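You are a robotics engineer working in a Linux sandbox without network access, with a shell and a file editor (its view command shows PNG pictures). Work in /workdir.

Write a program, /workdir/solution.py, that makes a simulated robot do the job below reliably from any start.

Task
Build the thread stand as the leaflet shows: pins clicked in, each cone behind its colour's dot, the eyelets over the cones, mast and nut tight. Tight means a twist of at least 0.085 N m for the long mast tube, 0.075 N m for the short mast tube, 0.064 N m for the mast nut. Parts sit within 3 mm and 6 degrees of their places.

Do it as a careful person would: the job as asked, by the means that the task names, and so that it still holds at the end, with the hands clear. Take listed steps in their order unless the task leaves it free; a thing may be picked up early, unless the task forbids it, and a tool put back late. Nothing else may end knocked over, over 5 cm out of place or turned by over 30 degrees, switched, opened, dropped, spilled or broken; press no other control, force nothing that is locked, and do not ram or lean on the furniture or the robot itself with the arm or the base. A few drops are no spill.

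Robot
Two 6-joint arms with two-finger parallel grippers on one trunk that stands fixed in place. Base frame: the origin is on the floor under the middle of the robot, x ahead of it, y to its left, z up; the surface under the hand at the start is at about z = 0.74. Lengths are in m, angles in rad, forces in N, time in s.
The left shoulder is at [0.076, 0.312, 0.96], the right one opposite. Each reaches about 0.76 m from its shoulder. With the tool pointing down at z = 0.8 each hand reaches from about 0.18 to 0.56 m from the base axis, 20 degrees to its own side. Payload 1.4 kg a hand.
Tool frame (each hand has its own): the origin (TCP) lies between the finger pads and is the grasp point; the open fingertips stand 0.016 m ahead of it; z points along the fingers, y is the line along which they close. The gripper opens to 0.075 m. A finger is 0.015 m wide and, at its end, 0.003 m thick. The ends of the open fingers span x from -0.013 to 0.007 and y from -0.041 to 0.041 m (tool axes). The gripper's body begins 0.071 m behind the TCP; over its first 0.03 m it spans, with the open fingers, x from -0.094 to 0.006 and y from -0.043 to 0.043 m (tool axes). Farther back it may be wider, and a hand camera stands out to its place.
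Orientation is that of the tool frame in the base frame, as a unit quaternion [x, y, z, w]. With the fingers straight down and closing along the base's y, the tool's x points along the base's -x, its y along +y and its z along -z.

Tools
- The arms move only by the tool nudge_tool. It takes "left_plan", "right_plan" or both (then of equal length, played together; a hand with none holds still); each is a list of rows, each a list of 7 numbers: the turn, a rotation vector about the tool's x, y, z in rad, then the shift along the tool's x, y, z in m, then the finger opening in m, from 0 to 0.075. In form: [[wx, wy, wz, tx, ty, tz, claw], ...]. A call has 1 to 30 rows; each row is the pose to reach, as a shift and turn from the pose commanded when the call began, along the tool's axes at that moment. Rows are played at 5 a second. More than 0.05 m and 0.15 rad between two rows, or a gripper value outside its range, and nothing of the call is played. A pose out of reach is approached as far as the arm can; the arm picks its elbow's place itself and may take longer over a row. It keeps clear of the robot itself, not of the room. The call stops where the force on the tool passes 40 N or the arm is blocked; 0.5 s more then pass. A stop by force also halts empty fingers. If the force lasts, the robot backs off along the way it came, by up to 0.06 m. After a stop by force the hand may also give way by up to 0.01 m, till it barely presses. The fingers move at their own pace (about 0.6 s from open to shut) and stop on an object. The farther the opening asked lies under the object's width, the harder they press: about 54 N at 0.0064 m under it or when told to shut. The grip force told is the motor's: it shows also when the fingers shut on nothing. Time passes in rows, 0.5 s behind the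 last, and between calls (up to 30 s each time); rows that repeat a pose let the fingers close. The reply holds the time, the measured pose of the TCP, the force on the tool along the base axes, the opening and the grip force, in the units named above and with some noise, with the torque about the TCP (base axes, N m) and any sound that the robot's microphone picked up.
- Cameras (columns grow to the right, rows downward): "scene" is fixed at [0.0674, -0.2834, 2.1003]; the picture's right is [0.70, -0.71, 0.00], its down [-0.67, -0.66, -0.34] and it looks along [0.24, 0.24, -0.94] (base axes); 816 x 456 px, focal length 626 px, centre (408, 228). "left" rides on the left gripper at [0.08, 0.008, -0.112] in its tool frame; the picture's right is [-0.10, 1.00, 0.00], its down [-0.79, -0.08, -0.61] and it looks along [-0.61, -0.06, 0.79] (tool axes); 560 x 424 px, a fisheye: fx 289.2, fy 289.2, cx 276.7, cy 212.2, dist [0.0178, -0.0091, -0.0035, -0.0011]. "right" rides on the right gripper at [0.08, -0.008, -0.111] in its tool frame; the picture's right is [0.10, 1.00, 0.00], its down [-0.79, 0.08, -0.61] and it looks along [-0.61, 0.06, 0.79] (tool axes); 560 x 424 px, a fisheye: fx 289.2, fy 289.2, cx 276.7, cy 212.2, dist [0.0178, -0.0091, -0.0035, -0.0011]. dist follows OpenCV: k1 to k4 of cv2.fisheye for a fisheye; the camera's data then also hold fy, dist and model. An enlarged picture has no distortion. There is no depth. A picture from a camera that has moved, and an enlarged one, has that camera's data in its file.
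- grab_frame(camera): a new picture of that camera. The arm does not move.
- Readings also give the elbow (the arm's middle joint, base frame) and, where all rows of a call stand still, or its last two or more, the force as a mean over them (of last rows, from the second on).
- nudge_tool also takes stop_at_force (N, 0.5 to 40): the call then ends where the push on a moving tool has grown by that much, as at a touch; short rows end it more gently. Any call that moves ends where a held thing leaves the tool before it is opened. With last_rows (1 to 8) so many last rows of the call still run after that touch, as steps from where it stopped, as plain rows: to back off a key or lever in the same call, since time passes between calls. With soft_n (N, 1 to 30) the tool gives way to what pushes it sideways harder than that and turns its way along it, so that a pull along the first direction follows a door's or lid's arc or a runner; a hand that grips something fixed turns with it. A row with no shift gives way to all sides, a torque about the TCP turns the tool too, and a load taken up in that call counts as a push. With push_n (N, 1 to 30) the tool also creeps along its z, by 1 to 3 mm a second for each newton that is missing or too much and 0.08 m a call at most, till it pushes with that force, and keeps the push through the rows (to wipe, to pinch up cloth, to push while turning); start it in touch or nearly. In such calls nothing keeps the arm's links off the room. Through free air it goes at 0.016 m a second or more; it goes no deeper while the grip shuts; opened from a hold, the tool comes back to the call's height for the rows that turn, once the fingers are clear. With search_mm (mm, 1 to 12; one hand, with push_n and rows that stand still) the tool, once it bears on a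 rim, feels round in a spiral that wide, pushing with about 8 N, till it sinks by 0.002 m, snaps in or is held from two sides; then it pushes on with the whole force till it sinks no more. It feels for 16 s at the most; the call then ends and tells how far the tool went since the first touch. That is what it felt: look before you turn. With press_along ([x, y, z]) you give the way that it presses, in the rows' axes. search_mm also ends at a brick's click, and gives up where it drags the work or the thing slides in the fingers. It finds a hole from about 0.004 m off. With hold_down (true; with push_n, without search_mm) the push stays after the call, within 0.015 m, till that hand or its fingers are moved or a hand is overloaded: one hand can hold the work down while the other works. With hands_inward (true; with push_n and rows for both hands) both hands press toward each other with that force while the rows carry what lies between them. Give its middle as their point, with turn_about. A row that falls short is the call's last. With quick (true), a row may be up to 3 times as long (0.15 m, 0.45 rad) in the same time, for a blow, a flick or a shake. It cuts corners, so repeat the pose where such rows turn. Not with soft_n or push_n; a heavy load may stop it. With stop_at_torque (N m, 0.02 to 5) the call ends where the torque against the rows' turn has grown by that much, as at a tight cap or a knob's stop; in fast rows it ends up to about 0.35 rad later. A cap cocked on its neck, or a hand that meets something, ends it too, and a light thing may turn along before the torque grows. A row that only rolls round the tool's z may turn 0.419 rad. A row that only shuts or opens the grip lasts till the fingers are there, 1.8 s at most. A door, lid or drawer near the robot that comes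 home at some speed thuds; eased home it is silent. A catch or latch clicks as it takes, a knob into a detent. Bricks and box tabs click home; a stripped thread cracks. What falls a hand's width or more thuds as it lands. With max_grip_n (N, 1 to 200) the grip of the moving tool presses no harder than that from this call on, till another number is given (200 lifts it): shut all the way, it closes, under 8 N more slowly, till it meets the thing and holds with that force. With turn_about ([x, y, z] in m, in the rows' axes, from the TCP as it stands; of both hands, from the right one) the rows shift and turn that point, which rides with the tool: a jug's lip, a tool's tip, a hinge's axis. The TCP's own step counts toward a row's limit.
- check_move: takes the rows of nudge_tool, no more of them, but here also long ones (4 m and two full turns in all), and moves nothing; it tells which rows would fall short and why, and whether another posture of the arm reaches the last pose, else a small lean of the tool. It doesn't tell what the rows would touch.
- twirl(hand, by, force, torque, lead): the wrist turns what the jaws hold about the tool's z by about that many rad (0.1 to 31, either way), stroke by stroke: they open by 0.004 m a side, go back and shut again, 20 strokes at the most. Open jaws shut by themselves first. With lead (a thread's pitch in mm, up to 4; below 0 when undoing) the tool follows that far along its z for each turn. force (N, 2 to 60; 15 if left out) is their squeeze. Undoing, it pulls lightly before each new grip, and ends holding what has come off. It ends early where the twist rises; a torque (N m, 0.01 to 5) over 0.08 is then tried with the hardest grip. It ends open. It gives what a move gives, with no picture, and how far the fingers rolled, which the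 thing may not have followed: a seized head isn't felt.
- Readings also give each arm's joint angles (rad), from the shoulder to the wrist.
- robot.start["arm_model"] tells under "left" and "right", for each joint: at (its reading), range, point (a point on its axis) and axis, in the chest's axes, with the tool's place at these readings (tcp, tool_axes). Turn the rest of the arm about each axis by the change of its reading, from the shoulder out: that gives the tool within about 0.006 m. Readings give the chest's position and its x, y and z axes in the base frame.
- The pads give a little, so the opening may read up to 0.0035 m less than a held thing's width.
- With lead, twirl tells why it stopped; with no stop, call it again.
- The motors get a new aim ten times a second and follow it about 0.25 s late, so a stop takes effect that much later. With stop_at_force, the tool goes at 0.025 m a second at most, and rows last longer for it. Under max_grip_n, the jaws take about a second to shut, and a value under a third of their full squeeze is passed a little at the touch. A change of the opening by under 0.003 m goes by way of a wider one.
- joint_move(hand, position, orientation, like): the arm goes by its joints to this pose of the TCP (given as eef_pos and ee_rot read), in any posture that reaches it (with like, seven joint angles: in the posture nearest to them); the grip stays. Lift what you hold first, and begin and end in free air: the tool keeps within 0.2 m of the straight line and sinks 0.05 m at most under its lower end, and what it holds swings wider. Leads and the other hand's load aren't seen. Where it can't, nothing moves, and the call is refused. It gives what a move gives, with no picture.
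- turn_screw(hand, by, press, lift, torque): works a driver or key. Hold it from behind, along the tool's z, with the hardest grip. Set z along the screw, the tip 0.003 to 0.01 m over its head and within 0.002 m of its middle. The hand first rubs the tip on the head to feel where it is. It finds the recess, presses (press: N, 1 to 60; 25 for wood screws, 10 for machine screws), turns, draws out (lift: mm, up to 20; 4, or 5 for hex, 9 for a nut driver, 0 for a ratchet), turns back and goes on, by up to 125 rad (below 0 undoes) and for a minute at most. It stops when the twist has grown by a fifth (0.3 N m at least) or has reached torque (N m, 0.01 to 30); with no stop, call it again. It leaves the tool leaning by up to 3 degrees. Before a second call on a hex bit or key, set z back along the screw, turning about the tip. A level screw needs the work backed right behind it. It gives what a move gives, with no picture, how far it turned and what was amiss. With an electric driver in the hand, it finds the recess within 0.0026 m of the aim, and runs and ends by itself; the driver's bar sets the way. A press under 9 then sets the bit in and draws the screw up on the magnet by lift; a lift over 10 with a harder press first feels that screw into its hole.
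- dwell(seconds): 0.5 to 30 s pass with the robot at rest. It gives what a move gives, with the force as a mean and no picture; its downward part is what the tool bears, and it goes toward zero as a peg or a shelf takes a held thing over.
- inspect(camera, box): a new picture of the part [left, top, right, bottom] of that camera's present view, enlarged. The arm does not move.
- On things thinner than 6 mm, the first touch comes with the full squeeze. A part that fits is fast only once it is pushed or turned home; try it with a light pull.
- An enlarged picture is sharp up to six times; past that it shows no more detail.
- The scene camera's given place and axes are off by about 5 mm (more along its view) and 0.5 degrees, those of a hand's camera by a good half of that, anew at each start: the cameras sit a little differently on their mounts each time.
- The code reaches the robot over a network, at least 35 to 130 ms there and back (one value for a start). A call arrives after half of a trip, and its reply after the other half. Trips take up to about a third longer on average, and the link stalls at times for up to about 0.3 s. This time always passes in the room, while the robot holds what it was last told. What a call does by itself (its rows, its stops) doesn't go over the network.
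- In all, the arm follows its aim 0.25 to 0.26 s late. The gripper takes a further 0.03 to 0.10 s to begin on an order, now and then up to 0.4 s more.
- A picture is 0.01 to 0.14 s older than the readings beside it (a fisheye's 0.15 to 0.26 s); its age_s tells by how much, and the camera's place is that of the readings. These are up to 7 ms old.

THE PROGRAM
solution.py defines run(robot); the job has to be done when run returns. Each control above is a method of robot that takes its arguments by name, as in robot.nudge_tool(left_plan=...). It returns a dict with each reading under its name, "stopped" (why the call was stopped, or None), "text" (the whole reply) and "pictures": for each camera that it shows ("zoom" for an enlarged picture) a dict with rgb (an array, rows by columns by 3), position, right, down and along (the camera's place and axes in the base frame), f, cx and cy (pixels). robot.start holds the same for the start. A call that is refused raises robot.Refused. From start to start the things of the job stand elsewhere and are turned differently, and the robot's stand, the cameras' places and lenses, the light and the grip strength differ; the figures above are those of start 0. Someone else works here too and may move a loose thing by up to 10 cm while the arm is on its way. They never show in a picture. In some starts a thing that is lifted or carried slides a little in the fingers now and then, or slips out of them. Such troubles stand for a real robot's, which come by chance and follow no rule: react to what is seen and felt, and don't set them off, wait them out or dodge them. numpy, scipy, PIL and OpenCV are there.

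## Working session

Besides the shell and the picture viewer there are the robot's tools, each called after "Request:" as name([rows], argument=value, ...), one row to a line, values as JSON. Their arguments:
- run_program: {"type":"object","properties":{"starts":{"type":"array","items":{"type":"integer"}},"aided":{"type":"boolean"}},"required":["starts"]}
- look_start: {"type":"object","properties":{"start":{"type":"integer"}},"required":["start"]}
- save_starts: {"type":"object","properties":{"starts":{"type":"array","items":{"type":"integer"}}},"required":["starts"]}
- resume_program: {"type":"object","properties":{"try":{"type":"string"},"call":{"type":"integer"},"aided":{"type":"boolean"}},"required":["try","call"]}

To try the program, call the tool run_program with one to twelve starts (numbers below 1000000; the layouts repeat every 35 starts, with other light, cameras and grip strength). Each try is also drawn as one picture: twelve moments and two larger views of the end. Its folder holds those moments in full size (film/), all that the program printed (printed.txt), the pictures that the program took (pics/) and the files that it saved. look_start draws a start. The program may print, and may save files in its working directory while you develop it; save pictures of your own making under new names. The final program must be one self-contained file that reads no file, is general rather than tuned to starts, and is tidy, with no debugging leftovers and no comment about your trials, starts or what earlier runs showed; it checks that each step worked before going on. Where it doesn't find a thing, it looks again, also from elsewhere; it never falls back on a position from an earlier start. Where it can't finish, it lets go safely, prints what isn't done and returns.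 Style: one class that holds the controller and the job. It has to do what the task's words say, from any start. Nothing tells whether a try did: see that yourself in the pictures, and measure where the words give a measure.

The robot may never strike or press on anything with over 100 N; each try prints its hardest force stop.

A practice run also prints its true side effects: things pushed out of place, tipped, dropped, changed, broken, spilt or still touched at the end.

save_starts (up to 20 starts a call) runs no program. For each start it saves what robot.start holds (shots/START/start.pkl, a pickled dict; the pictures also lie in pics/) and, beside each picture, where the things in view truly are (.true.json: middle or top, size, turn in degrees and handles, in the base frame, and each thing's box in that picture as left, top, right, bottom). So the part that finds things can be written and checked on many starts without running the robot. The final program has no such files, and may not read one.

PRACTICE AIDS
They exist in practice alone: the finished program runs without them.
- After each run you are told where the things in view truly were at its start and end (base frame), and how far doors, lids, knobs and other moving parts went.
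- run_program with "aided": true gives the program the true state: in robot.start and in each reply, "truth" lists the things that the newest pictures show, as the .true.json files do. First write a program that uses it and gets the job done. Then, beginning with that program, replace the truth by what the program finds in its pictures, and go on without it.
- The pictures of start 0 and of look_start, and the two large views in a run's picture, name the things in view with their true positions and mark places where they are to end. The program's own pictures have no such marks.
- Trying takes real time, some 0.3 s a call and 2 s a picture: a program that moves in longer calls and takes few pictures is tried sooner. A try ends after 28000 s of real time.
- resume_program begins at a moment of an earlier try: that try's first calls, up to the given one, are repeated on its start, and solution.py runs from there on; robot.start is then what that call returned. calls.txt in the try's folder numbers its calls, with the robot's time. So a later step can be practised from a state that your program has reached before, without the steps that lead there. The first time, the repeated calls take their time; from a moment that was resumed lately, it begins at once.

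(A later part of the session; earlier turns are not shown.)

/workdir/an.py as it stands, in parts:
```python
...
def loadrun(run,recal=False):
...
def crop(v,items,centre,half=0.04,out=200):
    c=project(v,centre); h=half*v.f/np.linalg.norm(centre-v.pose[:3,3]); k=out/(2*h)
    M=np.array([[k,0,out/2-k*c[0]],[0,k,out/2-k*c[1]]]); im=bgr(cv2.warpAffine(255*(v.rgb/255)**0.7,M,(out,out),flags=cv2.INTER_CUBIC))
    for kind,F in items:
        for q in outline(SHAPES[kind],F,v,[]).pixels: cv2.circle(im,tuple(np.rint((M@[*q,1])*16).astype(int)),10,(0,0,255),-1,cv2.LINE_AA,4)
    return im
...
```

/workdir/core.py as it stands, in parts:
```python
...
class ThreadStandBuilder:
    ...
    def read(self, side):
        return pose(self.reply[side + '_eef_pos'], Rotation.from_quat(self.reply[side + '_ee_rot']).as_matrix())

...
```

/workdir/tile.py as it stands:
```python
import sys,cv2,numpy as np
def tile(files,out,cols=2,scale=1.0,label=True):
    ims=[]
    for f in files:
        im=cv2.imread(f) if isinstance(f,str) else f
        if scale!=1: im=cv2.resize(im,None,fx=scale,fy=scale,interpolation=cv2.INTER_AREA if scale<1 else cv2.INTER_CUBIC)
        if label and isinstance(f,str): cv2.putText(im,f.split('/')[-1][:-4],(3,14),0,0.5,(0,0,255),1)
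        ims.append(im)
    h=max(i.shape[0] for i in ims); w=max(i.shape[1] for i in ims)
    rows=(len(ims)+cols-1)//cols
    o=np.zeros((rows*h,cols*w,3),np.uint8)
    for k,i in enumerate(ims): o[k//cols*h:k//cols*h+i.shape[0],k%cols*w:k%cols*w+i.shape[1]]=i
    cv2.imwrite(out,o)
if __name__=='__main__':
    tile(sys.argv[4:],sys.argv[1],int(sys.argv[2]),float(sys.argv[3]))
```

```bash
cd /workdir && for s in 146 147 157; do echo == $s; cat runs/023_start$s/out.txt | cut -c1-210; done
```

```text
== 146
   cand cone yellow [ -52. -265.   32.] 0 0.65 TRUE [-3.4  0.   0. ] tilt 0 yaw -90 call 69
   cand cone green [-138. -180.   32.] 0 0.67 TRUE [-1.9  0.4  0. ] tilt 0 yaw -90 call 69
   cand cone red [-137. -268.   32.] 0 0.58 TRUE [-3.5  2.7  0. ] tilt 0 yaw -90 call 69
    closer ['right'] 3 [-138.  -266.1   34.3] 0:0 0.76 | [-138.  -266.1   34.3] 0:0 0.76 | [-134.7 -258.8   12.2] 105:106 0.14 | [-136.8 -261.4   33.7] 15:9 0.30 | [-139.3 -259.8    7.2] 100:101 0.12 | [-138.  
      -> 0.76 TRUE [-2.   1.1 -2.3] tilt 0 yaw -90
   cand cone blue [ -54. -180.   32.] 0 0.67 TRUE [-0.7  0.4  0. ] tilt 0 yaw -90 call 79
   cand holder None [ -2. 355. -12.] 0 0.82 TRUE [-0.3  0.3  0.2] tilt 0 yaw -141 call 79
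    closer ['left'] 3 [ -1.4 355.  -13.2] 0:1 0.65 | [ -1.4 355.  -13.2] 0:1 0.65 | [ -3.8 354.8  -9.1] 19:12 0.26 | [ -2.  352.6 -12.5] 178:176 0.15 | [ -0.7 354.3 -14. ] 100:99 0.17 | [ -2.4 353.3 -13.1] 96:9
      -> 0.65 TRUE [-0.6 -0.   1.2] tilt 0 yaw -141
   cand holder None [-126.  340.   -7.] 16 0.72 TRUE [-0.9 -1.2 -0.2] tilt 19 yaw -45 call 89
    closer ['left'] 3 [-127.6  338.5   -4.3] 16:19 0.46 | [-127.7  338.5   -4.8] 16:17 0.40 | [-130.6  335.8   -7.1] 91:87 0.16 | [-130.2  337.4   -4.4] 100:105 0.17 | [-127.2  337.6  -13.4] 97:101 0.13 | [-128
      -> 0.46 TRUE [ 0.6  0.5 -2.7] tilt 19 yaw -45
   cand holder None [-155.  209.   -1.] 95 0.58 TRUE [-2.6  0.2 -0.2] tilt 0 yaw 27 call 98
    closer ['left'] 3 [-156.4  209.5   -0.5] 95:91 0.14 | [-158.8  208.     2.1] 0:1 0.38 | [-158.8  206.4   -2.2] 173:171 0.14 | [-160.   210.3   -1. ] 94:93 0.15 |
      -> 0.38 TRUE [ 0.8  1.  -3.1] tilt 0 yaw 27
   cand holder None [-226.   69.  -11.] 104 0.5 TRUE [ 0.2  1.1 -1. ] tilt 97 yaw -65 call 107
    closer ['left'] 3 [-225.9   71.8  -10. ] 103:101 0.30 | [-214.4   72.5   -9. ] 13:13 0.13 | [-217.5   72.6  -13.1] 101:103 0.13 | [-220.3   68.3   -5.2] 35:39 0.14 | [-218.    72.9  -10.2] 104:107 0.12 | [-
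      -> 0.3 TRUE [-0.1 -1.8 -2. ] tilt 97 yaw -65
   cand holder None [-65.  69.  -1.] 103 0.35 TRUE [-161.     0.8  -11.4] tilt 97 yaw -65 call 117
    closer ['left'] 3 [-64.8  69.7   1. ] 103:107 0.20 | [-58.8  68.5  21.5] 15:17 0.08 | [-57.7  57.   17.9] 174:173 0.05 | [-61.7  62.9   7.6] 27:32 0.08 | [-57.9  60.   20.5] 10:9 0.09 | [-56.5  59.3  17.5] 
      -> 0.2 TRUE [-161.2    0.3  -13. ] tilt 97 yaw -65
   cand holder None [ 69. 297.  -2.] 101 0.33 TRUE [-71.2  58.  -10.1] tilt 0 yaw -141 call 126
    closer ['left'] 3 [ 69.1 297.6  -1.5] 100:104 0.09 | [ 79.1 291.9  -0.4] 100:101 0.08 | [ 66.9 294.7  -0.7] 98:97 0.08 | [ 70.6 291.9  -1.5] 98:97 0.11 | [ 64.6 295.6  -1.1] 99:102 0.08 | [ 75.  292.8  -1.4
      -> 0.11 TRUE [-72.6  63.1 -10.5] tilt 0 yaw -141
   cand nut None [ 75. 296. -13.] 0 0.72 TRUE [-0.7  0.2  2. ] tilt 0 yaw -27 call 135
    closer ['left'] 3 [ 74.1 295.2 -11.2] 0:1 0.50 | [ 74.1 295.2 -11.2] 0:0 0.50 | [ 74.  295.2 -11.3] 12:1 0.49 | [ 73.7 295.4 -11.3] 14:7 0.45 | [ 70.8 293.5  -7.2] 89:89 0.24 |
      -> 0.5 TRUE [-0.1  0.8  0.2] tilt 0 yaw -27
   cand nut None [-158.  218.  -13.] 0 0.37 TRUE [232.3  78.3   2. ] tilt 0 yaw -27 call 144
    closer ('left', 'right') 0 [-158.3  217.7  -13. ] 0:0 0.00 |
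      -> 0.0 TRUE [232.3  78.3   2. ] tilt 0 yaw -27
   cand arm None [-117.   -0.   -1.] 0 0.83 TRUE [-0.9  0.2 -2.1] tilt 0 yaw -90 call 145
    closer ['left'] 3 [-117.1   -0.2   -1.7] 0:2 0.74 | [-117.1   -0.2   -1.7] 0:2 0.74 |
      -> 0.74 TRUE [-0.9  0.2 -1.3] tilt 0 yaw -90
   cand long tube None [  46. -180.   45.] 1 0.67 TRUE [-1.2 -0.4 -0.2] tilt 0 yaw -90 call 154
    closer ['right'] 3 [  47.7 -178.9   43.5] 0:0 0.54 | [  47.7 -178.9   43.4] 0:0 0.54 |
      -> 0.54 TRUE [-2.7 -1.1  1.6] tilt 0 yaw -90
   cand long tube None [-195. -173.   47.] 1 0.21 TRUE [240.2  -7.   -1.6] tilt 0 yaw -90 call 164
    closer ['right'] 3 [-195.1 -174.1   47.8] 1:1 0.11 |
      -> 0.11 TRUE [240.1  -5.9  -2.8] tilt 0 yaw -90
   cand short tube None [  46. -249.   33.] 0 0.63 TRUE [-1.4 -0.6  0.7] tilt 0 yaw -90 call 174
    closer ['right'] 3 [  47.4 -249.2   33.2] 0:0 0.53 | [  47.4 -249.2   33.2] 0:0 0.53 |
      -> 0.53 TRUE [-2.4 -0.8  0.8] tilt 0 yaw -90
   cand short tube None [ 51. 203.  33.] 2 0.39 TRUE [  -6.2 -453.1    0.6] tilt 0 yaw -90 call 183
    closer ['left'] 3 [ 49.3 203.2  36.1] 2:0 0.30 | [ 53.5 202.5  31.8] 1:0 0.27 |
      -> 0.3 TRUE [  -4.3 -453.2   -2.1] tilt 0 yaw -90
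   cand pin None [ 55. 204.  30.] 1 0.66 TRUE [-0.2  0.4  1.5] tilt 0 yaw -90 call 193
   cand pin None [ 56. 252.  32.] 1 0.66 TRUE [-0.6  0.4  0.3] tilt 0 yaw -90 call 193
   cand pin None [  7. 180.  32.] 1 0.64 TRUE [-1.6  0.3  0.5] tilt 0 yaw -90 call 193
   cand pin None [  6. 228.  31.] 1 0.58 TRUE [-0.6  0.3  0.7] tilt 0 yaw -90 call 193
    closer ['left'] 3 [  6.9 228.2  32.2] 1:1 0.58 | [  6.9 228.3  31.9] 1:1 0.58 |
      -> 0.58 TRUE [-1.9 -0.2 -0.2] tilt 0 yaw -90
   cand pin None [183. -41.  19.] 6 0.4 TRUE [-127.5  245.1   13.1] tilt 0 yaw -90 call 202
    closer ['right'] 3 [189.4 -40.5  13.5] 5:10 0.24 |
      -> 0.24 TRUE [-134.4  244.5   18.5] tilt 0 yaw -90
   cand holder None [-226.   69.  -11.] 104 0.5 TRUE [ 0.2  1.1 -1. ] tilt 97 yaw -65 call 212
    closer ['right'] 3 [-227.4   70.3  -12. ] 103:99 0.18 | [-227.5   71.4  -15.7] 100:101 0.24 | [-222.9   69.    -8.1] 15:20 0.11 | [-223.2   67.1   -9.1] 12:14 0.11 | [-225.1   67.6  -13.4] 0:1 0.14 | [-221.
      -> 0.24 TRUE [ 1.5 -1.4  3.7] tilt 97 yaw -65
   cand holder None [-66.  67.  -1.] 103 0.35 TRUE [-160.5    3.   -10.8] tilt 97 yaw -65 call 222
    closer ['right'] 3 [-64.7  67.   -3.5] 103:90 0.17 | [-67.5  61.4   8.1] 37:35 0.10 | [-74.   64.9   5.8] 35:32 0.10 | [-65.2  69.4   2.6] 96:93 0.09 | [-76.   64.5   4.6] 17:23 0.09 | [-70.6  66.2  -1.9] 0
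      -> 0.17 TRUE [-161.3    3.    -8.5] tilt 97 yaw -65
   cand holder None [-222.   75.   -7.] 20 0.5 TRUE [-4.1 -5.2 -5.3] tilt 97 yaw -65 call 269
    closer ['left'] 3 [-221.6   74.5   -6.9] 20:22 0.13 | [-222.7   71.8   -6.8] 17:17 0.14 | [-221.7   71.9  -11.4] 95:94 0.16 | [-222.9   74.7  -12.4] 0:1 0.13 | [-217.1   72.9  -12.6] 94:96 0.11 | [-216.6   
      -> 0.16 TRUE [-4.3 -1.9 -0.6] tilt 97 yaw -65
   cand holder None [-218.   74.   -7.] 17 0.47 TRUE [-7.7 -3.8 -4.6] tilt 97 yaw -65 call 298
    closer ['left'] 3 [-221.9   72.4   -7.1] 17:17 0.13 | [-222.8   73.    -7.5] 17:16 0.14 | [-221.8   76.8   -9.9] 0:0 0.15 | [-222.9   72.5   -3. ] 35:36 0.13 | [-216.5   78.7  -12.1] 176:175 0.08 | [-220.3 
      -> 0.15 TRUE [-4.2 -6.8 -2.1] tilt 97 yaw -65
   !! call 335 left hand out of reach, approached as far as the arm can: row 10 (row 10: the arm would meet the robot's body; short by 0.024 m and 0.122 rad)
   cand holder None [-221.   69.   -7.] 17 0.43 TRUE [-5.1  0.9 -4.7] tilt 97 yaw -65 call 346
    closer ['right'] 3 [-220.6   69.    -7.7] 17:19 0.14 | [-221.    69.8   -8.4] 11:9 0.16 | [-211.1   68.9   -9.4] 12:20 0.19 | [-218.9   68.9  -10.6] 175:171 0.12 | [-216.3   69.1  -10.5] 90:91 0.12 | [-219.
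      -> 0.19 TRUE [-14.9   1.1  -2.6] tilt 97 yaw -65
   cand holder None [ -65. -241.    0.] 105 0.26 TRUE [-161.1  310.7  -12.2] tilt 97 yaw -65 call 355
    closer ('left', 'right') 0 [ -64.9 -240.7    0.2] 105:105 0.00 |
      -> 0.0 TRUE [-161.1  310.7  -12.2] tilt 97 yaw -65
   cand holder None [-151. -300.   -1.] 97 0.2 TRUE [-74.5 370.  -11. ] tilt 97 yaw -65 call 356
    closer ['right'] 3 [-151.5 -299.    -1. ] 96:95 0.08 | [-168.4 -298.5   -1. ] 100:102 0.08 | [-165.7 -290.8   -1.1] 104:108 0.11 | [-166.5 -297.7   -0.9] 0:1 0.09 | [-171.7 -297.1   -0.5] 101:105 0.06 | [-1
      -> 0.11 TRUE [-60.3 360.8 -10.9] tilt 97 yaw -65
Traceback (most recent call last):
  File "/workdir/dev.py", line 67, in session
    try: fn(b)
         ~~^^^
  File "solution.py", line 19, in job
    b.take_stock(); b.stocked()
    ~~~~~~~~~~~~^^
  File "/workdir/core.py", line 1366, in take_stock
    self.search(views, table_cells(0.005))
    ~~~~~~~~~~~^^^^^^^^^^^^^^^^^^^^^^^^^^^
  File "/workdir/core.py", line 1428, in search
    raise RuntimeError('a %s is not to be found' % self.missing()[0].kind)
RuntimeError: a holder is not to be found
== 147
   cand cone yellow [ -58. -249.   32.] 0 0.63 TRUE [-2.1  0.3  0. ] tilt 0 yaw 6 call 71
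   cand cone green [-138. -180.   32.] 0 0.61 TRUE [-2.1  0.5  0. ] tilt 0 yaw -90 call 71
   cand cone red [-139. -265.   32.] 0 0.59 TRUE [-1.5  0.4  0. ] tilt 0 yaw -90 call 71
    closer ['right'] 3 [-137.4 -265.7   34.1] 0:0 0.71 | [-137.4 -265.7   34.1] 0:0 0.71 | [-124.6 -260.6    9.1] 101:103 0.11 | [-138.7 -268.4    9.1] 105:102 0.08 | [-137.4 -268.4    5. ] 98:99 0.11 | [-133.8
      -> 0.71 TRUE [-2.6  0.7 -2.1] tilt 0 yaw -90
   cand cone blue [ -53. -181.   32.] 0 0.64 TRUE [-1.9  0.9  0. ] tilt 0 yaw -90 call 80
   cand holder None [-108.  351.  -12.] 0 0.8 TRUE [-0.5 -1.5  0.2] tilt 0 yaw 40 call 80
    closer ['left'] 3 [-109.4  349.5   -9.6] 0:0 0.48 | [-111.2  354.7   -8.6] 19:21 0.23 | [-112.2  361.9  -11.1] 0:2 0.14 | [-111.4  351.8  -15.1] 97:101 0.16 | [-113.4  361.4  -11.1] 172:172 0.10 |
      -> 0.48 TRUE [ 0.4 -0.5 -2.4] tilt 0 yaw 40
   cand holder None [ 17. 343. -12.] 0 0.73 TRUE [-0.6 -1.1  0.2] tilt 0 yaw -140 call 90
    closer ['left'] 3 [ 16.4 343.7 -13.7] 0:1 0.46 | [ 16.3 343.5 -13.5] 0:1 0.49 | [ 16.6 344.5 -12.5] 175:177 0.11 | [ 15.6 343.5 -10.9] 106:106 0.12 | [ 10.9 342.8 -11.2] 104:107 0.16 | [ 13.7 342.1 -12.2] 1
      -> 0.49 TRUE [-0.3 -1.5  1.5] tilt 0 yaw -140
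   cand holder None [-133.  148.   -1.] 0 0.57 TRUE [-0.6  0.4  0.2] tilt 0 yaw 25 call 99
    closer ['left'] 3 [-134.4  147.6    2.4] 0:2 0.41 | [-136.   151.1    4.5] 16:11 0.28 | [-135.9  152.4   -1.3] 0:3 0.26 | [-136.7  155.7    5.8] 29:25 0.12 | [-137.   154.1   -1.1] 101:97 0.17 | [-134.6  15
      -> 0.41 TRUE [ 0.4  0.4 -3.4] tilt 0 yaw 25
   cand holder None [-229.  302.  -11.] 102 0.55 TRUE [ 0.1 -1.5 -0.7] tilt 97 yaw -105 call 108
   !! call 109 left hand out of reach, approached as far as the arm can: row 8 (row 8: the arm would meet the robot's body; short by 0.02 m and 0.122 rad)
   !! call 110 left hand out of reach, approached as far as the arm can: row 1 (row 1: the arm would meet the robot's body; short by 0.007 m and 0.07 rad)
   !! call 111 left hand out of reach, approached as far as the arm can: row 1 (row 1: the arm would meet the robot's body; short by 0.006 m and 0.087 rad)
   !! call 116 left hand out of reach, approached as far as the arm can: row 8 (row 8: the arm would meet the robot's body; short by 0.003 m and 0.14 rad)
   !! call 117 left hand out of reach, approached as far as the arm can: row 1 (row 1: the arm would meet the robot's body; short by 0.002 m and 0.105 rad)
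   !! call 118 left hand out of reach, approached as far as the arm can: row 1 (row 1: the arm would meet the robot's body; short by 0.006 m and 0.122 rad)
    closer ['left'] 1 [-230.8  302.2  -11.8] 101:100 0.22 | [-225.3  306.1  -13.8] 0:0 0.15 | [-224.8  300.    -5.7] 24:24 0.09 | [-225.4  306.4   -8.6] 11:8 0.10 | [-217.1  308.5  -11.2] 174:174 0.12 | [-228.1
      -> 0.22 TRUE [ 1.8 -1.2 -0.2] tilt 97 yaw -105
   cand holder None [ 62. 288.  -0.] 107 0.39 TRUE [-46.1  53.8 -11.8] tilt 0 yaw -140 call 118
    closer ['left'] 3 [ 62.5 288.8   0.3] 107:106 0.07 | [ 65.1 276.6  -0.7] 104:106 0.09 | [ 69.3 281.4  -1. ] 100:93 0.09 | [ 68.6 278.4  -3.1] 95:88 0.13 | [ 70.2 285.9  -0.1] 93:92 0.08 | [ 64.8 280.2  -1.2
      -> 0.13 TRUE [-52.6  63.6  -8.9] tilt 0 yaw -140
   cand nut None [ 76. 282. -13.] 0 0.65 TRUE [-0.5 -1.6  2. ] tilt 0 yaw -90 call 128
    closer ['left'] 3 [ 75.7 279.9 -12.9] 0:2 0.37 | [ 62.8 288.2  -5.1] 80:79 0.12 | [ 64.2 287.9  -4.8] 99:97 0.14 | [ 71.6 288.9  -6.9] 40:40 0.08 | [ 65.5 289.5  -8.1] 29:30 0.07 | [ 70.2 290.8 -12.4] 0:1 0
      -> 0.37 TRUE [-0.7  0.1  1.9] tilt 0 yaw -90
   cand nut None [ -67. -221.  -13.] 0 0.39 TRUE [142. 501.   2.] tilt 0 yaw -90 call 138
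    closer ('left', 'right') 0 [ -67. -221.  -13.] 0:0 0.00 |
      -> 0.0 TRUE [142. 501.   2.] tilt 0 yaw -90
   cand arm None [-118.   -0.   -2.] 0 0.73 TRUE [-0.1  0.1 -0.5] tilt 0 yaw -90 call 139
    closer ['left'] 3 [-117.    -0.7   -0.9] 0:2 0.77 | [-117.    -0.7   -0.8] 0:2 0.77 |
      -> 0.77 TRUE [-1.   0.7 -2.2] tilt 0 yaw -90
   cand long tube None [  47. -180.   46.] 0 0.64 TRUE [-1.5 -0.2 -0.5] tilt 0 yaw -90 call 148
    closer ['right'] 3 [  47.4 -179.3   45.6] 0:0 0.52 | [  47.4 -179.3   45.6] 0:0 0.52 |
      -> 0.52 TRUE [-2.4 -0.7 -0.6] tilt 0 yaw -90
   cand long tube None [-206. -180.   32.] 3 0.3 TRUE [250.8   0.2  12.9] tilt 0 yaw -90 call 158
   !! call 162 right hand out of reach, approached as far as the arm can: row 10 (row 10: the arm would meet the robot's body; short by 0.006 m and 0.087 rad)
    closer ['right'] 3 [-202.6 -180.4   30.5] 3:0 0.14 |
      -> 0.14 TRUE [247.6   0.4  14.5] tilt 0 yaw -90
   cand short tube None [  47. -249.   33.] 0 0.6 TRUE [-2.2 -1.1  0.7] tilt 0 yaw -90 call 168
    closer ['right'] 3 [  47.8 -249.2   34.2] 0:0 0.57 | [  47.8 -249.3   34.2] 0:0 0.57 |
      -> 0.57 TRUE [-2.8 -0.8 -0.2] tilt 0 yaw -90
   cand short tube None [ 161. -207.   22.] 1 0.31 TRUE [-116.3  -43.4   12. ] tilt 0 yaw -90 call 177
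    closer ['right'] 3 [ 160.3 -206.3   22.3] 0:1 0.19 | [ 157.  -191.8   23.3] 2:3 0.20 |
      -> 0.2 TRUE [-112.   -58.2   10.7] tilt 0 yaw -90
   cand pin None [  8. 228.  30.] 0 0.53 TRUE [-2.8 -0.3  1.9] tilt 0 yaw -90 call 186
    closer ['left'] 3 [  6.8 228.8  31. ] 0:0 0.50 | [  6.4 229.4  32.9] 0:1 0.51 |
      -> 0.51 TRUE [-1.4 -1.4 -0.9] tilt 0 yaw -90
   cand pin None [ 58. 205.  27.] 1 0.52 TRUE [-3.3 -1.1  4.6] tilt 0 yaw -90 call 196
    closer ['left'] 3 [ 56.4 205.3  29.9] 1:1 0.45 | [ 56.4 205.1  32.2] 1:1 0.44 |
      -> 0.45 TRUE [-1.4 -1.3  2.1] tilt 0 yaw -90
   cand pin None [ 55. 254.  30.] 3 0.51 TRUE [ 0.2 -2.3  2.3] tilt 0 yaw -90 call 205
    closer ['left'] 3 [ 56.4 253.1  30.1] 3:0 0.48 | [ 56.1 253.1  31.7] 1:0 0.48 |
      -> 0.48 TRUE [-1.1 -1.1  0.3] tilt 0 yaw -90
   cand pin None [  7. 180.  29.] 2 0.51 TRUE [-2.1  0.2  3.2] tilt 0 yaw -90 call 214
    closer ['left'] 3 [  6.4 180.5  31. ] 1:0 0.41 | [  6.2 180.8  32.7] 0:0 0.46 |
      -> 0.46 TRUE [-1.2 -0.8 -0.7] tilt 0 yaw -90
   cand pin None [-200. -146.   17.] 1 0.34 TRUE [204.6 325.6  14.6] tilt 0 yaw -90 call 223
    closer ['left'] 3 [-198.9 -144.9   18. ] 1:2 0.07 |
      -> 0.07 TRUE [203.9 324.9  14. ] tilt 0 yaw -90
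STOCK t 438.1 cpu 111 leaflet [[144.5, -235.0], [177.5, 203.8]]
    cone yellow [ -57.9 -249.3  -18. ] [0. 0. 1.] TRUE [-2.1  0.3  0. ] tilt 0 yaw 6
    cone green [-137.9 -180.5  -18. ] [0. 0. 1.] TRUE [-2.1  0.5  0. ] tilt 0 yaw -90
    cone red [-137.7 -265.8  -15.9] [0.01 0.   1.  ] TRUE [-2.6  0.7 -2.1] tilt 0 yaw -90
    cone blue [ -53.1 -180.9  -18. ] [0. 0. 1.] TRUE [-1.9  0.9  0. ] tilt 0 yaw -90
    holder  [-212.8  300.2   -7.9] [-0.97  0.14 -0.2 ] TRUE [ 0.1 -1.5 -0.7] tilt 97 yaw -105
    holder  [-134.8  147.   -14.5] [0.02 0.04 1.  ] TRUE [ 0.4  0.4 -3.4] tilt 0 yaw 25
    holder  [ 15.9 343.5 -30.4] [0.02 0.   1.  ] TRUE [-0.3 -1.5  1.5] tilt 0 yaw -140
    holder  [-109.7  349.4  -26.5] [0.02 0.   1.  ] TRUE [ 0.4 -0.5 -2.4] tilt 0 yaw 40
    nut  [ 75.5 281.6 -20. ] [0. 0. 1.] TRUE [-0.5 -1.6  2. ] tilt 0 yaw -90
    arm  [-96.3  -0.6  -8.7] [ 0.04 -0.    1.  ] TRUE [-1.   0.7 -2.2] tilt 0 yaw -90
    long tube  [  47.  -179.3  -17.9] [ 0.01 -0.    1.  ] TRUE [-2.4 -0.7 -0.6] tilt 0 yaw -90
    short tube  [  47.7 -249.2  -17.8] [ 0. -0.  1.] TRUE [-2.8 -0.8 -0.2] tilt 0 yaw -90
    pin  [  5.4 180.7 -15.8] [0.02 0.   1.  ] TRUE [-1.2 -0.8 -0.7] tilt 0 yaw -90
    pin  [ 55.8 253.  -16.8] [0.01 0.   1.  ] TRUE [-1.1 -1.1  0.3] tilt 0 yaw -90
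    pin  [ 55.4 205.6 -18.6] [ 0.02 -0.01  1.  ] TRUE [-1.4 -1.3  2.1] tilt 0 yaw -90
    pin  [  5.6 229.7 -15.6] [ 0.02 -0.    1.  ] TRUE [-1.4 -1.4 -0.9] tilt 0 yaw -90
Traceback (most recent call last):
  File "/workdir/dev.py", line 67, in session
    try: fn(b)
         ~~^^^
  File "solution.py", line 19, in job
    b.take_stock(); b.stocked()
                    ~~~~~~~~~^^
  File "/workdir/dev.py", line 57, in stocked
    s.checkpoint('e0')
    ~~~~~~~~~~~~^^^^^^
  File "/workdir/dev.py", line 60, in checkpoint
    pickle.dump({k:v for k,v in s.__dict__.items() if k not in('robot','log','shots')},open(name+'.pkl','wb')); print('CHECKPOINT',name,'call',s.calls,'t',s.reply['t'],'cpu',round(time.process_time()))
    ~~~~~~~~~~~^^^^^^^^^^^^^^^^^^^^^^^^^^^^^^^^^^^^^^^^^^^^^^^^^^^^^^^^^^^^^^^^^^^^^^^^^^^^^^^^^^^^^^^^^^^^^^^
AttributeError: Can't get local object 'job.<locals>.find'
== 157
   cand cone yellow [ -53. -265.   32.] 0 0.67 TRUE [-2.2  0.1  0. ] tilt 0 yaw -90 call 72
   cand cone green [-138. -181.   32.] 0 0.61 TRUE [-1.6  0.6  0. ] tilt 0 yaw -90 call 72
   cand cone red [-138. -267.   32.] 0 0.62 TRUE [-2.1  1.5  0. ] tilt 0 yaw -90 call 72
    closer ['right'] 3 [-139.7 -264.7   34.5] 0:1 0.65 | [-146.5 -263.9   37.3] 19:14 0.31 | [-155.2 -266.6    5. ] 97:98 0.11 | [-150.5 -271.5    5.5] 100:96 0.09 | [-156.5 -267.1   33.1] 0:1 0.25 |
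      -> 0.65 TRUE [-0.3 -0.3 -2.5] tilt 0 yaw -90
   cand cone blue [   1. -182.   32.] 0 0.51 TRUE [-1.9  1.   0. ] tilt 0 yaw -90 call 82
    closer ['right'] 3 [  -0.3 -180.3   31.2] 0:1 0.63 | [  -0.3 -180.3   31.3] 0:1 0.63 | [  -4.9 -179.     6.6] 100:97 0.10 | [   4.5 -183.9   10.4] 104:103 0.08 | [   5.2 -182.7   32.4] 175:168 0.15 | [  -1.
      -> 0.63 TRUE [-0.7 -0.7  0.8] tilt 0 yaw -90
   cand holder None [109. 371. -12.] 0 0.82 TRUE [ 0.1 -1.3  0.2] tilt 0 yaw 77 call 92
    closer ['left'] 3 [109.3 370.8 -12. ] 0:0 0.65 | [105.3 371.2 -10.7] 172:165 0.15 | [110.6 370.  -14.1] 99:97 0.24 | [110.  371.1 -13.2] 96:100 0.17 | [109.2 370.8 -11.9] 0:0 0.65 | [107.9 374.1 -14.4] 100:
      -> 0.65 TRUE [-0.3 -0.8 -0. ] tilt 0 yaw 77
   cand holder None [149. 311. -12.] 0 0.75 TRUE [ 1.2 -1.7  0.2] tilt 0 yaw 155 call 102
    closer ['left'] 3 [150.9 310.8 -13.1] 0:0 0.68 | [146.2 306.3 -14.5] 98:100 0.16 | [145.1 315.3 -12.7] 101:101 0.15 | [142.4 308.  -13.5] 100:101 0.14 | [146.5 314.5  -7.3] 27:21 0.23 | [137.2 310.9 -11.6] 
      -> 0.68 TRUE [-0.9 -1.8  1.1] tilt 0 yaw 155
   cand holder None [-77. 191.  -1.] 0 0.7 TRUE [-1.2 -1.1  0.2] tilt 0 yaw -2 call 111
    closer ['left'] 3 [-77.8 190.2  -0. ] 0:1 0.41 | [-74.7 192.2  -0.2] 97:100 0.12 | [-80.5 198.1  -0.1] 0:2 0.20 | [-80.1 201.3  -0.9] 108:108 0.12 | [-76.3 196.8  -1.4] 94:93 0.13 |
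      -> 0.41 TRUE [-0.2 -0.2 -1. ] tilt 0 yaw -2
   cand holder None [-83. 350. -12.] 101 0.57 TRUE [-0.7 -2.   0.2] tilt 97 yaw 0 call 120
    closer ['left'] 3 [-82.5 350.  -12.5] 100:97 0.47 | [-87.  341.5  -6.9] 15:15 0.14 | [-82.3 343.5  -8.2] 11:12 0.12 | [-89.5 340.6 -10.8] 172:172 0.11 | [-90.1 340.3 -10.5] 0:1 0.12 | [-85.6 342.2 -11.6] 95
      -> 0.47 TRUE [-1.5 -2.   0.5] tilt 97 yaw 0
   cand holder None [ 86. 280.  -1.] 100 0.33 TRUE [ 64.2  29.2 -11.4] tilt 0 yaw 155 call 129
    closer ['left'] 3 [ 85.6 280.4  -0.3] 100:101 0.07 | [ 90.8 284.   -0.5] 0:0 0.11 | [ 86.8 279.3  -0.8] 97:99 0.10 | [ 89.8 281.9  -0.6] 175:172 0.10 | [ 91.9 284.5  -1. ] 102:104 0.09 |
      -> 0.11 TRUE [ 59.2  25.  -11.5] tilt 0 yaw 155
   cand nut None [ 91. 278. -13.] 0 0.66 TRUE [-1.  -1.5  2. ] tilt 0 yaw -87 call 138
    closer ['left'] 3 [ 91.  278.6 -12.5] 0:1 0.46 | [ 91.  278.6 -12.5] 0:1 0.47 | [ 91.  278.3 -13.3] 13:8 0.42 | [ 87.8 276.8  -7.5] 81:86 0.16 |
      -> 0.47 TRUE [-1.  -1.6  1.5] tilt 0 yaw -87
   cand nut None [-60. -53.  -3.] 92 0.38 TRUE [149.7 329.8  -8.3] tilt 0 yaw -87 call 148
    closer ['left'] 3 [-59.3 -52.9  -3. ] 92:94 0.10 | [-55.1 -35.    0.7] 79:76 0.09 | [-58.3 -37.4   2.6] 26:24 0.09 | [-60.2 -30.5  -0.4] 87:88 0.06 | [-56.8 -47.5  -0.3] 35:38 0.10 | [-58.4 -38.5   3.4] 0:0
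      -> 0.11 TRUE [148.4 315.5 -14.4] tilt 0 yaw -87
   cand arm None [-118.   -0.   -2.] 0 0.81 TRUE [-0.2  0.3 -1.1] tilt 0 yaw -90 call 157
    closer ['left'] 3 [-118.     0.1   -0.6] 0:2 0.70 | [-118.     0.1   -0.5] 0:2 0.70 |
      -> 0.7 TRUE [ 0.  -0.1 -2.4] tilt 0 yaw -90
   cand long tube None [  47. -179.   44.] 0 0.6 TRUE [-1.6 -0.6  0.8] tilt 0 yaw -90 call 167
    closer ['right'] 3 [  46.7 -178.8   42.2] 0:1 0.51 | [  46.7 -178.6   42.1] 1:1 0.48 |
      -> 0.51 TRUE [-1.7 -1.2  2.8] tilt 0 yaw -90
   cand long tube None [  30. -175.   47.] 3 0.36 TRUE [14.9 -4.9 -1.9] tilt 0 yaw -90 call 177
    closer ('left', 'right') 0 [  30.1 -175.1   46.9] 2:2 0.00 |
      -> 0.0 TRUE [14.9 -4.9 -1.9] tilt 0 yaw -90
   cand short tube None [  47. -249.   32.] 1 0.6 TRUE [-1.8 -0.8  1.9] tilt 0 yaw -90 call 178
    closer ['right'] 3 [  46.  -248.5   32.1] 0:1 0.61 | [  46.  -248.5   32.1] 1:1 0.61 |
      -> 0.61 TRUE [-1.  -1.5  1.9] tilt 0 yaw -90
   cand short tube None [ 51. 253.  35.] 1 0.39 TRUE [  -5.9 -503.1   -0.5] tilt 0 yaw -90 call 187
    closer ['left'] 3 [ 52.7 253.   33.7] 1:0 0.25 | [ 57.  246.1  36.2] 1:0 0.23 |
      -> 0.25 TRUE [  -7.7 -503.     0.3] tilt 0 yaw -90
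   cand pin None [ 55. 254.  29.] 2 0.57 TRUE [-0.1 -1.9  3.1] tilt 0 yaw -90 call 197
    closer ['left'] 3 [ 56.4 253.3  29.9] 2:0 0.52 | [ 56.5 252.8  32.3] 0:0 0.55 |
      -> 0.55 TRUE [-1.5 -0.8 -0.3] tilt 0 yaw -90
   cand pin None [ 57. 205.  29.] 1 0.56 TRUE [-1.7 -1.2  3.3] tilt 0 yaw -90 call 206
    closer ['left'] 3 [ 56.3 204.3  31.9] 1:0 0.43 | [ 56.3 204.2  32. ] 0:0 0.43 |
      -> 0.43 TRUE [-1.3 -0.3  0.1] tilt 0 yaw -90
   cand pin None [  6. 230.  28.] 2 0.51 TRUE [-1.4 -1.6  3.6] tilt 0 yaw -90 call 216
    closer ['left'] 3 [  6.4 229.3  29.6] 1:0 0.41 | [  6.5 229.   33.2] 0:0 0.43 |
      -> 0.43 TRUE [-1.5 -1.  -1.2] tilt 0 yaw -90
   cand pin None [  7. 181.  28.] 1 0.48 TRUE [-1.6 -0.9  3.6] tilt 0 yaw -90 call 225
    closer ['left'] 3 [  5.9 181.1  29. ] 0:0 0.46 | [  6.3 181.3  34.4] 0:0 0.48 |
      -> 0.48 TRUE [-1.3 -1.3 -2.4] tilt 0 yaw -90
   cand pin None [-196.  123.   18.] 2 0.29 TRUE [201.2  57.1  13.8] tilt 0 yaw -90 call 234
    closer ['left'] 3 [-194.8  123.3   19.4] 2:3 0.10 |
      -> 0.1 TRUE [199.8  56.7  12.6] tilt 0 yaw -90
STOCK t 447.9 cpu 128 leaflet [[167.0, -244.0], [167.0, 196.0]]
    cone yellow [ -52.8 -265.1  -18. ] [0. 0. 1.] TRUE [-2.2  0.1  0. ] tilt 0 yaw -90
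    cone green [-138.4 -180.6  -18. ] [0. 0. 1.] TRUE [-1.6  0.6  0. ] tilt 0 yaw -90
    cone red [-140.7 -264.6  -15.5] [ 0.02 -0.    1.  ] TRUE [-0.3 -0.3 -2.5] tilt 0 yaw -90
    cone blue [  -1.3 -180.2  -18.7] [ 0.02 -0.    1.  ] TRUE [-0.7 -0.7  0.8] tilt 0 yaw -90
    holder  [-81.2 333.3 -10.4] [-0.08  0.99 -0.12] TRUE [-1.5 -2.   0.5] tilt 97 yaw 0
    holder  [-77.8 189.7 -16.9] [0.   0.03 1.  ] TRUE [-0.2 -0.2 -1. ] tilt 0 yaw -2
    holder  [150.7 310.9 -30. ] [ 0.01 -0.    1.  ] TRUE [-0.9 -1.8  1.1] tilt 0 yaw 155
    holder  [109.1 370.7 -28.8] [0.01 0.   1.  ] TRUE [-0.3 -0.8 -0. ] tilt 0 yaw 77
    nut  [ 91.1 278.7 -19.5] [-0.02 -0.02  1.  ] TRUE [-1.  -1.6  1.5] tilt 0 yaw -87
    arm  [-97.3   0.1  -8.3] [ 0.04 -0.    1.  ] TRUE [ 0.  -0.1 -2.4] tilt 0 yaw -90
    long tube  [  45.4 -178.5  -21.3] [ 0.02 -0.    1.  ] TRUE [-1.7 -1.2  2.8] tilt 0 yaw -90
    short tube  [  44.9 -248.3  -19.9] [ 0.02 -0.    1.  ] TRUE [-1.  -1.5  1.9] tilt 0 yaw -90
    pin  [  5.8 181.2 -14.1] [0.01 0.   1.  ] TRUE [-1.3 -1.3 -2.4] tilt 0 yaw -90
    pin  [  6.2 229.1 -15.3] [ 0.01 -0.    1.  ] TRUE [-1.5 -1.  -1.2] tilt 0 yaw -90
    pin  [ 55.9 204.3 -16.6] [ 0.01 -0.    1.  ] TRUE [-1.3 -0.3  0.1] tilt 0 yaw -90
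    pin  [ 56.1 252.8 -16.2] [ 0.01 -0.    1.  ] TRUE [-1.5 -0.8 -0.3] tilt 0 yaw -90
Traceback (most recent call last):
  File "/workdir/dev.py", line 67, in session
    try: fn(b)
         ~~^^^
  File "solution.py", line 19, in job
    b.take_stock(); b.stocked()
                    ~~~~~~~~~^^
  File "/workdir/dev.py", line 57, in stocked
    s.checkpoint('e0')
    ~~~~~~~~~~~~^^^^^^
  File "/workdir/dev.py", line 60, in checkpoint
    pickle.dump({k:v for k,v in s.__dict__.items() if k not in('robot','log','shots')},open(name+'.pkl','wb')); print('CHECKPOINT',name,'call',s.calls,'t',s.reply['t'],'cpu',round(time.process_time()))
    ~~~~~~~~~~~^^^^^^^^^^^^^^^^^^^^^^^^^^^^^^^^^^^^^^^^^^^^^^^^^^^^^^^^^^^^^^^^^^^^^^^^^^^^^^^^^^^^^^^^^^^^^^^
AttributeError: Can't get local object 'job.<locals>.find'
```

```bash
cd /workdir && cat > /tmp/c.py <<'E'
import re,sys
for f in sys.argv[1:]:
    print('==',f); L=open(f).read().split('\n'); out=[]
    for i,l in enumerate(L):
        if l.startswith('   cand'):
            m=re.match(r'   cand (.*?) \[(.*?)\] (\d+) (\S+) TRUE \[(.*?)\] tilt (\d+)',l)
            if not m: continue
            d=sum(float(x)**2 for x in m.group(5).split())**.5
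            s=''
            for k in L[i+1:i+12]:
                if k.startswith('   cand'): break
                if k.startswith('      ->'): s=k.split()[1]
            out.append('%s%s %s/%s %s>%s'%(m.group(1).replace(' None',''),'' if d<9 else '(F)',m.group(3),m.group(6) if d<9 else '-',m.group(4),s))
    print('; '.join(out)); print([l[:100] for l in L if 'Error' in l], sum('!!' in l for l in L))
E
python /tmp/c.py runs/023_start{162,144,153}/out.txt; grep -h -A1 "cand holder" runs/023_start162/out.txt | cut -c1-170 | head -30
```

```text
== runs/023_start162/out.txt
cone yellow 0/0 0.68>; cone green 0/0 0.59>0.56; cone red 0/0 0.68>0.8; cone blue 0/0 0.68>; holder 0/0 0.71>0.55; holder 0/0 0.69>0.62; holder 18/20 0.64>0.35; holder 23/30 0.59>0.0; holder(F) 101/- 0.29>0.0; nut 0/0 0.52>0.35; nut(F) 74/- 0.4>0.0; nut(F) 43/- 0.35>0.0; nut(F) 43/- 0.28>0.0; arm 0/0 0.84>0.72; long tube 1/0 0.65>0.61; long tube(F) 1/- 0.32>0.05; short tube 1/0 0.64>0.59; short tube(F) 2/- 0.39>0.31; pin 3/0 0.63>; pin 1/0 0.61>; pin 1/0 0.58>0.49; pin 1/0 0.54>0.57; pin(F) 5/- 0.51>0.19; nut 0/0 0.55>0.39; nut(F) 43/- 0.35>0.0; nut(F) 40/- 0.33>0.0; nut(F) 43/- 0.28>0.0; nut 0/0 0.49>0.35; nut(F) 105/- 0.33>0.0; nut(F) 43/- 0.3>0.0; nut(F) 36/- 0.25>0.0; nut 0/0 0.46>0.39; nut(F) 43/- 0.3>0.0; nut(F) 44/- 0.29>0.0; nut(F) 36/- 0.25>0.0; nut 0/0 0.57>0.38; nut(F) 68/- 0.35>0.0
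["AttributeError: Can't get local object 'job.<locals>.find'"] 21
== runs/023_start144/out.txt
cone yellow 0/0 0.69>; cone green 0/0 0.64>; cone red 0/0 0.61>0.74; cone blue 0/0 0.69>; holder 0/0 0.72>0.47; holder 0/0 0.69>0.34; holder 0/0 0.65>0.47; holder 28/31 0.62>0.41; holder(F) 96/- 0.31>0.05; nut 0/0 0.68>0.41; nut(F) 86/- 0.34>0.18; arm 0/0 0.82>0.77; long tube 0/0 0.69>0.56; long tube(F) 3/- 0.35>0.0; short tube 1/0 0.68>0.64; short tube(F) 3/- 0.44>0.18; pin 0/0 0.62>; pin 0/0 0.62>; pin 0/0 0.55>0.56; pin 0/0 0.52>0.52; pin(F) 0/- 0.47>0.07
["AttributeError: Can't get local object 'job.<locals>.find'"] 2
== runs/023_start153/out.txt
cone yellow 0/0 0.64>; cone green 0/0 0.57>0.52; cone red 0/0 0.57>0.72; cone blue 0/0 0.58>0.57; holder 0/0 0.8>0.6; holder 0/0 0.61>0.44; holder 29/31 0.58>0.34; holder 0/19 0.48>0.34; holder(F) 35/- 0.34>0.0; holder(F) 103/- 0.31>0.1; nut 0/0 0.59>0.42; nut(F) 0/- 0.36>0.0; arm 0/0 0.81>0.77; long tube 1/0 0.63>0.5; long tube(F) 2/- 0.27>0.14; short tube 1/0 0.5>0.5; short tube(F) 1/- 0.4>0.24; pin 1/0 0.6>; pin 1/0 0.57>0.53; pin 2/0 0.51>0.56; pin 0/0 0.49>0.45; pin(F) 2/- 0.4>0.15; holder 0/19 0.48>0.37; holder(F) 35/- 0.34>0.0; holder 13/19 0.54>0.34; holder(F) 102/- 0.33>0.0; holder(F) 36/- 0.22>0.0; holder 16/19 0.56>0.36; holder(F) 99/- 0.35>0.0
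["AttributeError: Can't get local object 'job.<locals>.find'"] 0
   cand holder None [115. 357. -12.] 0 0.71 TRUE [-0.1 -0.1  0.2] tilt 0 yaw -113 call 90
    closer ['left'] 3 [116.1 357.9 -16.1] 0:1 0.55 | [116.1 357.9 -16.2] 0:1 0.54 | [113.8 358.6 -14.7] 14:7 0.26 | [117.5 358.1 -14.9] 178:176 0.11 | [117.1 357.2 -13.1]
--
   cand holder None [151. 266. -12.] 0 0.69 TRUE [ 2.1 -1.2  0.2] tilt 0 yaw 31 call 100
    closer ['left'] 3 [154.3 265.4 -17. ] 0:1 0.62 | [154.4 265.3 -17. ] 0:1 0.62 | [150.8 269.2 -13.4] 18:17 0.21 | [153.5 266.1 -15.4] 96:97 0.24 | [154.2 264.7 -13.2] 
--
   cand holder None [ 51. 339.  -8.] 18 0.64 TRUE [ 0.2 -0.9  0.7] tilt 20 yaw 75 call 109
    closer ['left'] 3 [ 52.1 338.5 -10. ] 18:20 0.35 | [ 52.1 338.3  -9.8] 16:20 0.33 | [ 51.8 342.8 -10.9] 0:0 0.13 | [ 50.7 340.3 -12.1] 174:173 0.15 | [ 49.  345.4 -12
--
   cand holder None [-172.  334.   -7.] 23 0.59 TRUE [ 0.6 -2.8  1.5] tilt 30 yaw -23 call 118
    closer ('left', 'right') 0 [-171.6  333.8   -6.5] 23:23 0.00 |
--
   cand holder None [-146. -238.   -1.] 101 0.29 TRUE [-25.  568.9  -3.8] tilt 30 yaw -23 call 119
    closer ('left', 'right') 0 [-146.  -237.9   -1.2] 100:100 0.00 |
```

```bash
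cd /workdir && cat > /tmp/a.py <<'E'
from an import *
ims=[]
for run,lo,hi,c in (('023_start146',107,117,(-226,69,-11)),('023_start146',212,222,(-226,69,-11)),('023_start147',108,118,(-229,302,-11)),('023_start157',120,129,(-83,350,-12)),('023_start144',0,0,None)):
    if c is None: continue
    b,V,L=loadrun(run)
    for v in V:
        if lo<v.n<=hi and not v.whole: ims.append(crop(v,[],np.array(c)/1000,0.04,260))
    print(run,len(ims))
cv2.imwrite('/tmp/a.png',np.vstack([np.hstack((ims[k:k+5]+[0*ims[0]]*5)[:5]) for k in range(0,len(ims),5)]))
E
PYTHONPATH=. python /tmp/a.py
```

```text
Traceback (most recent call last):
  File "/tmp/a.py", line 1, in <module>
    from an import *
  File "/workdir/an.py", line 2, in <module>
    from dev import *
  File "/workdir/dev.py", line 3, in <module>
    from core import *
  File "/workdir/core.py", line 10, in <module>
    import cv2
ModuleNotFoundError: No module named 'cv2'
```

View /tmp/a.png

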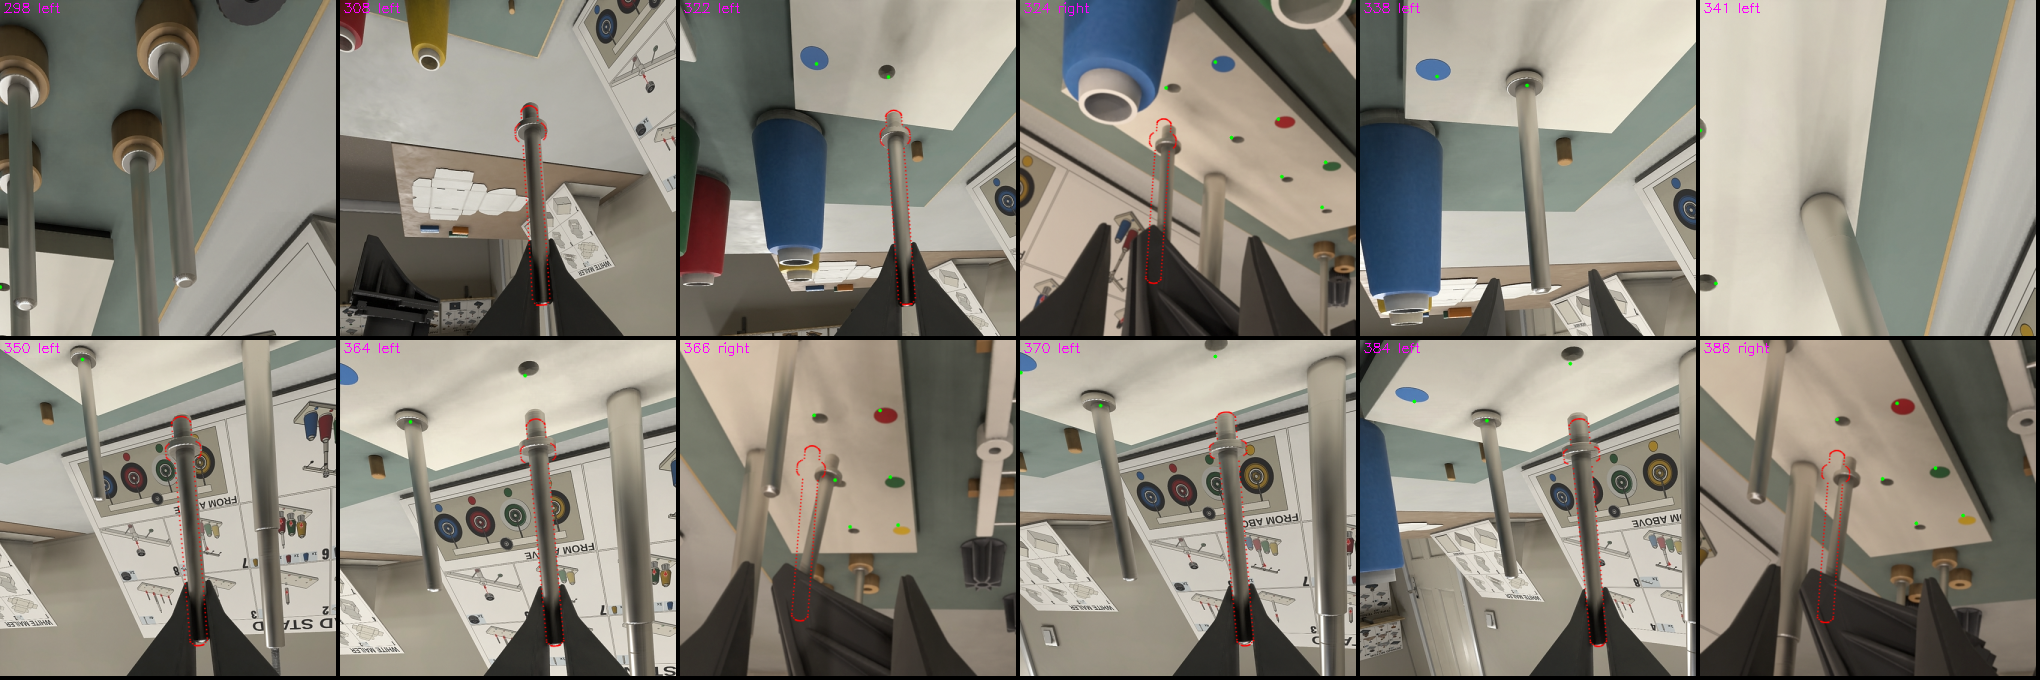

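```bash
cd /workdir && sed -i '1i import sys; sys.path.insert(0,"/workdir")' /tmp/a.py && python /tmp/a.py
```

```text
023_start146 3
023_start146 6
023_start147 7
023_start157 10
```

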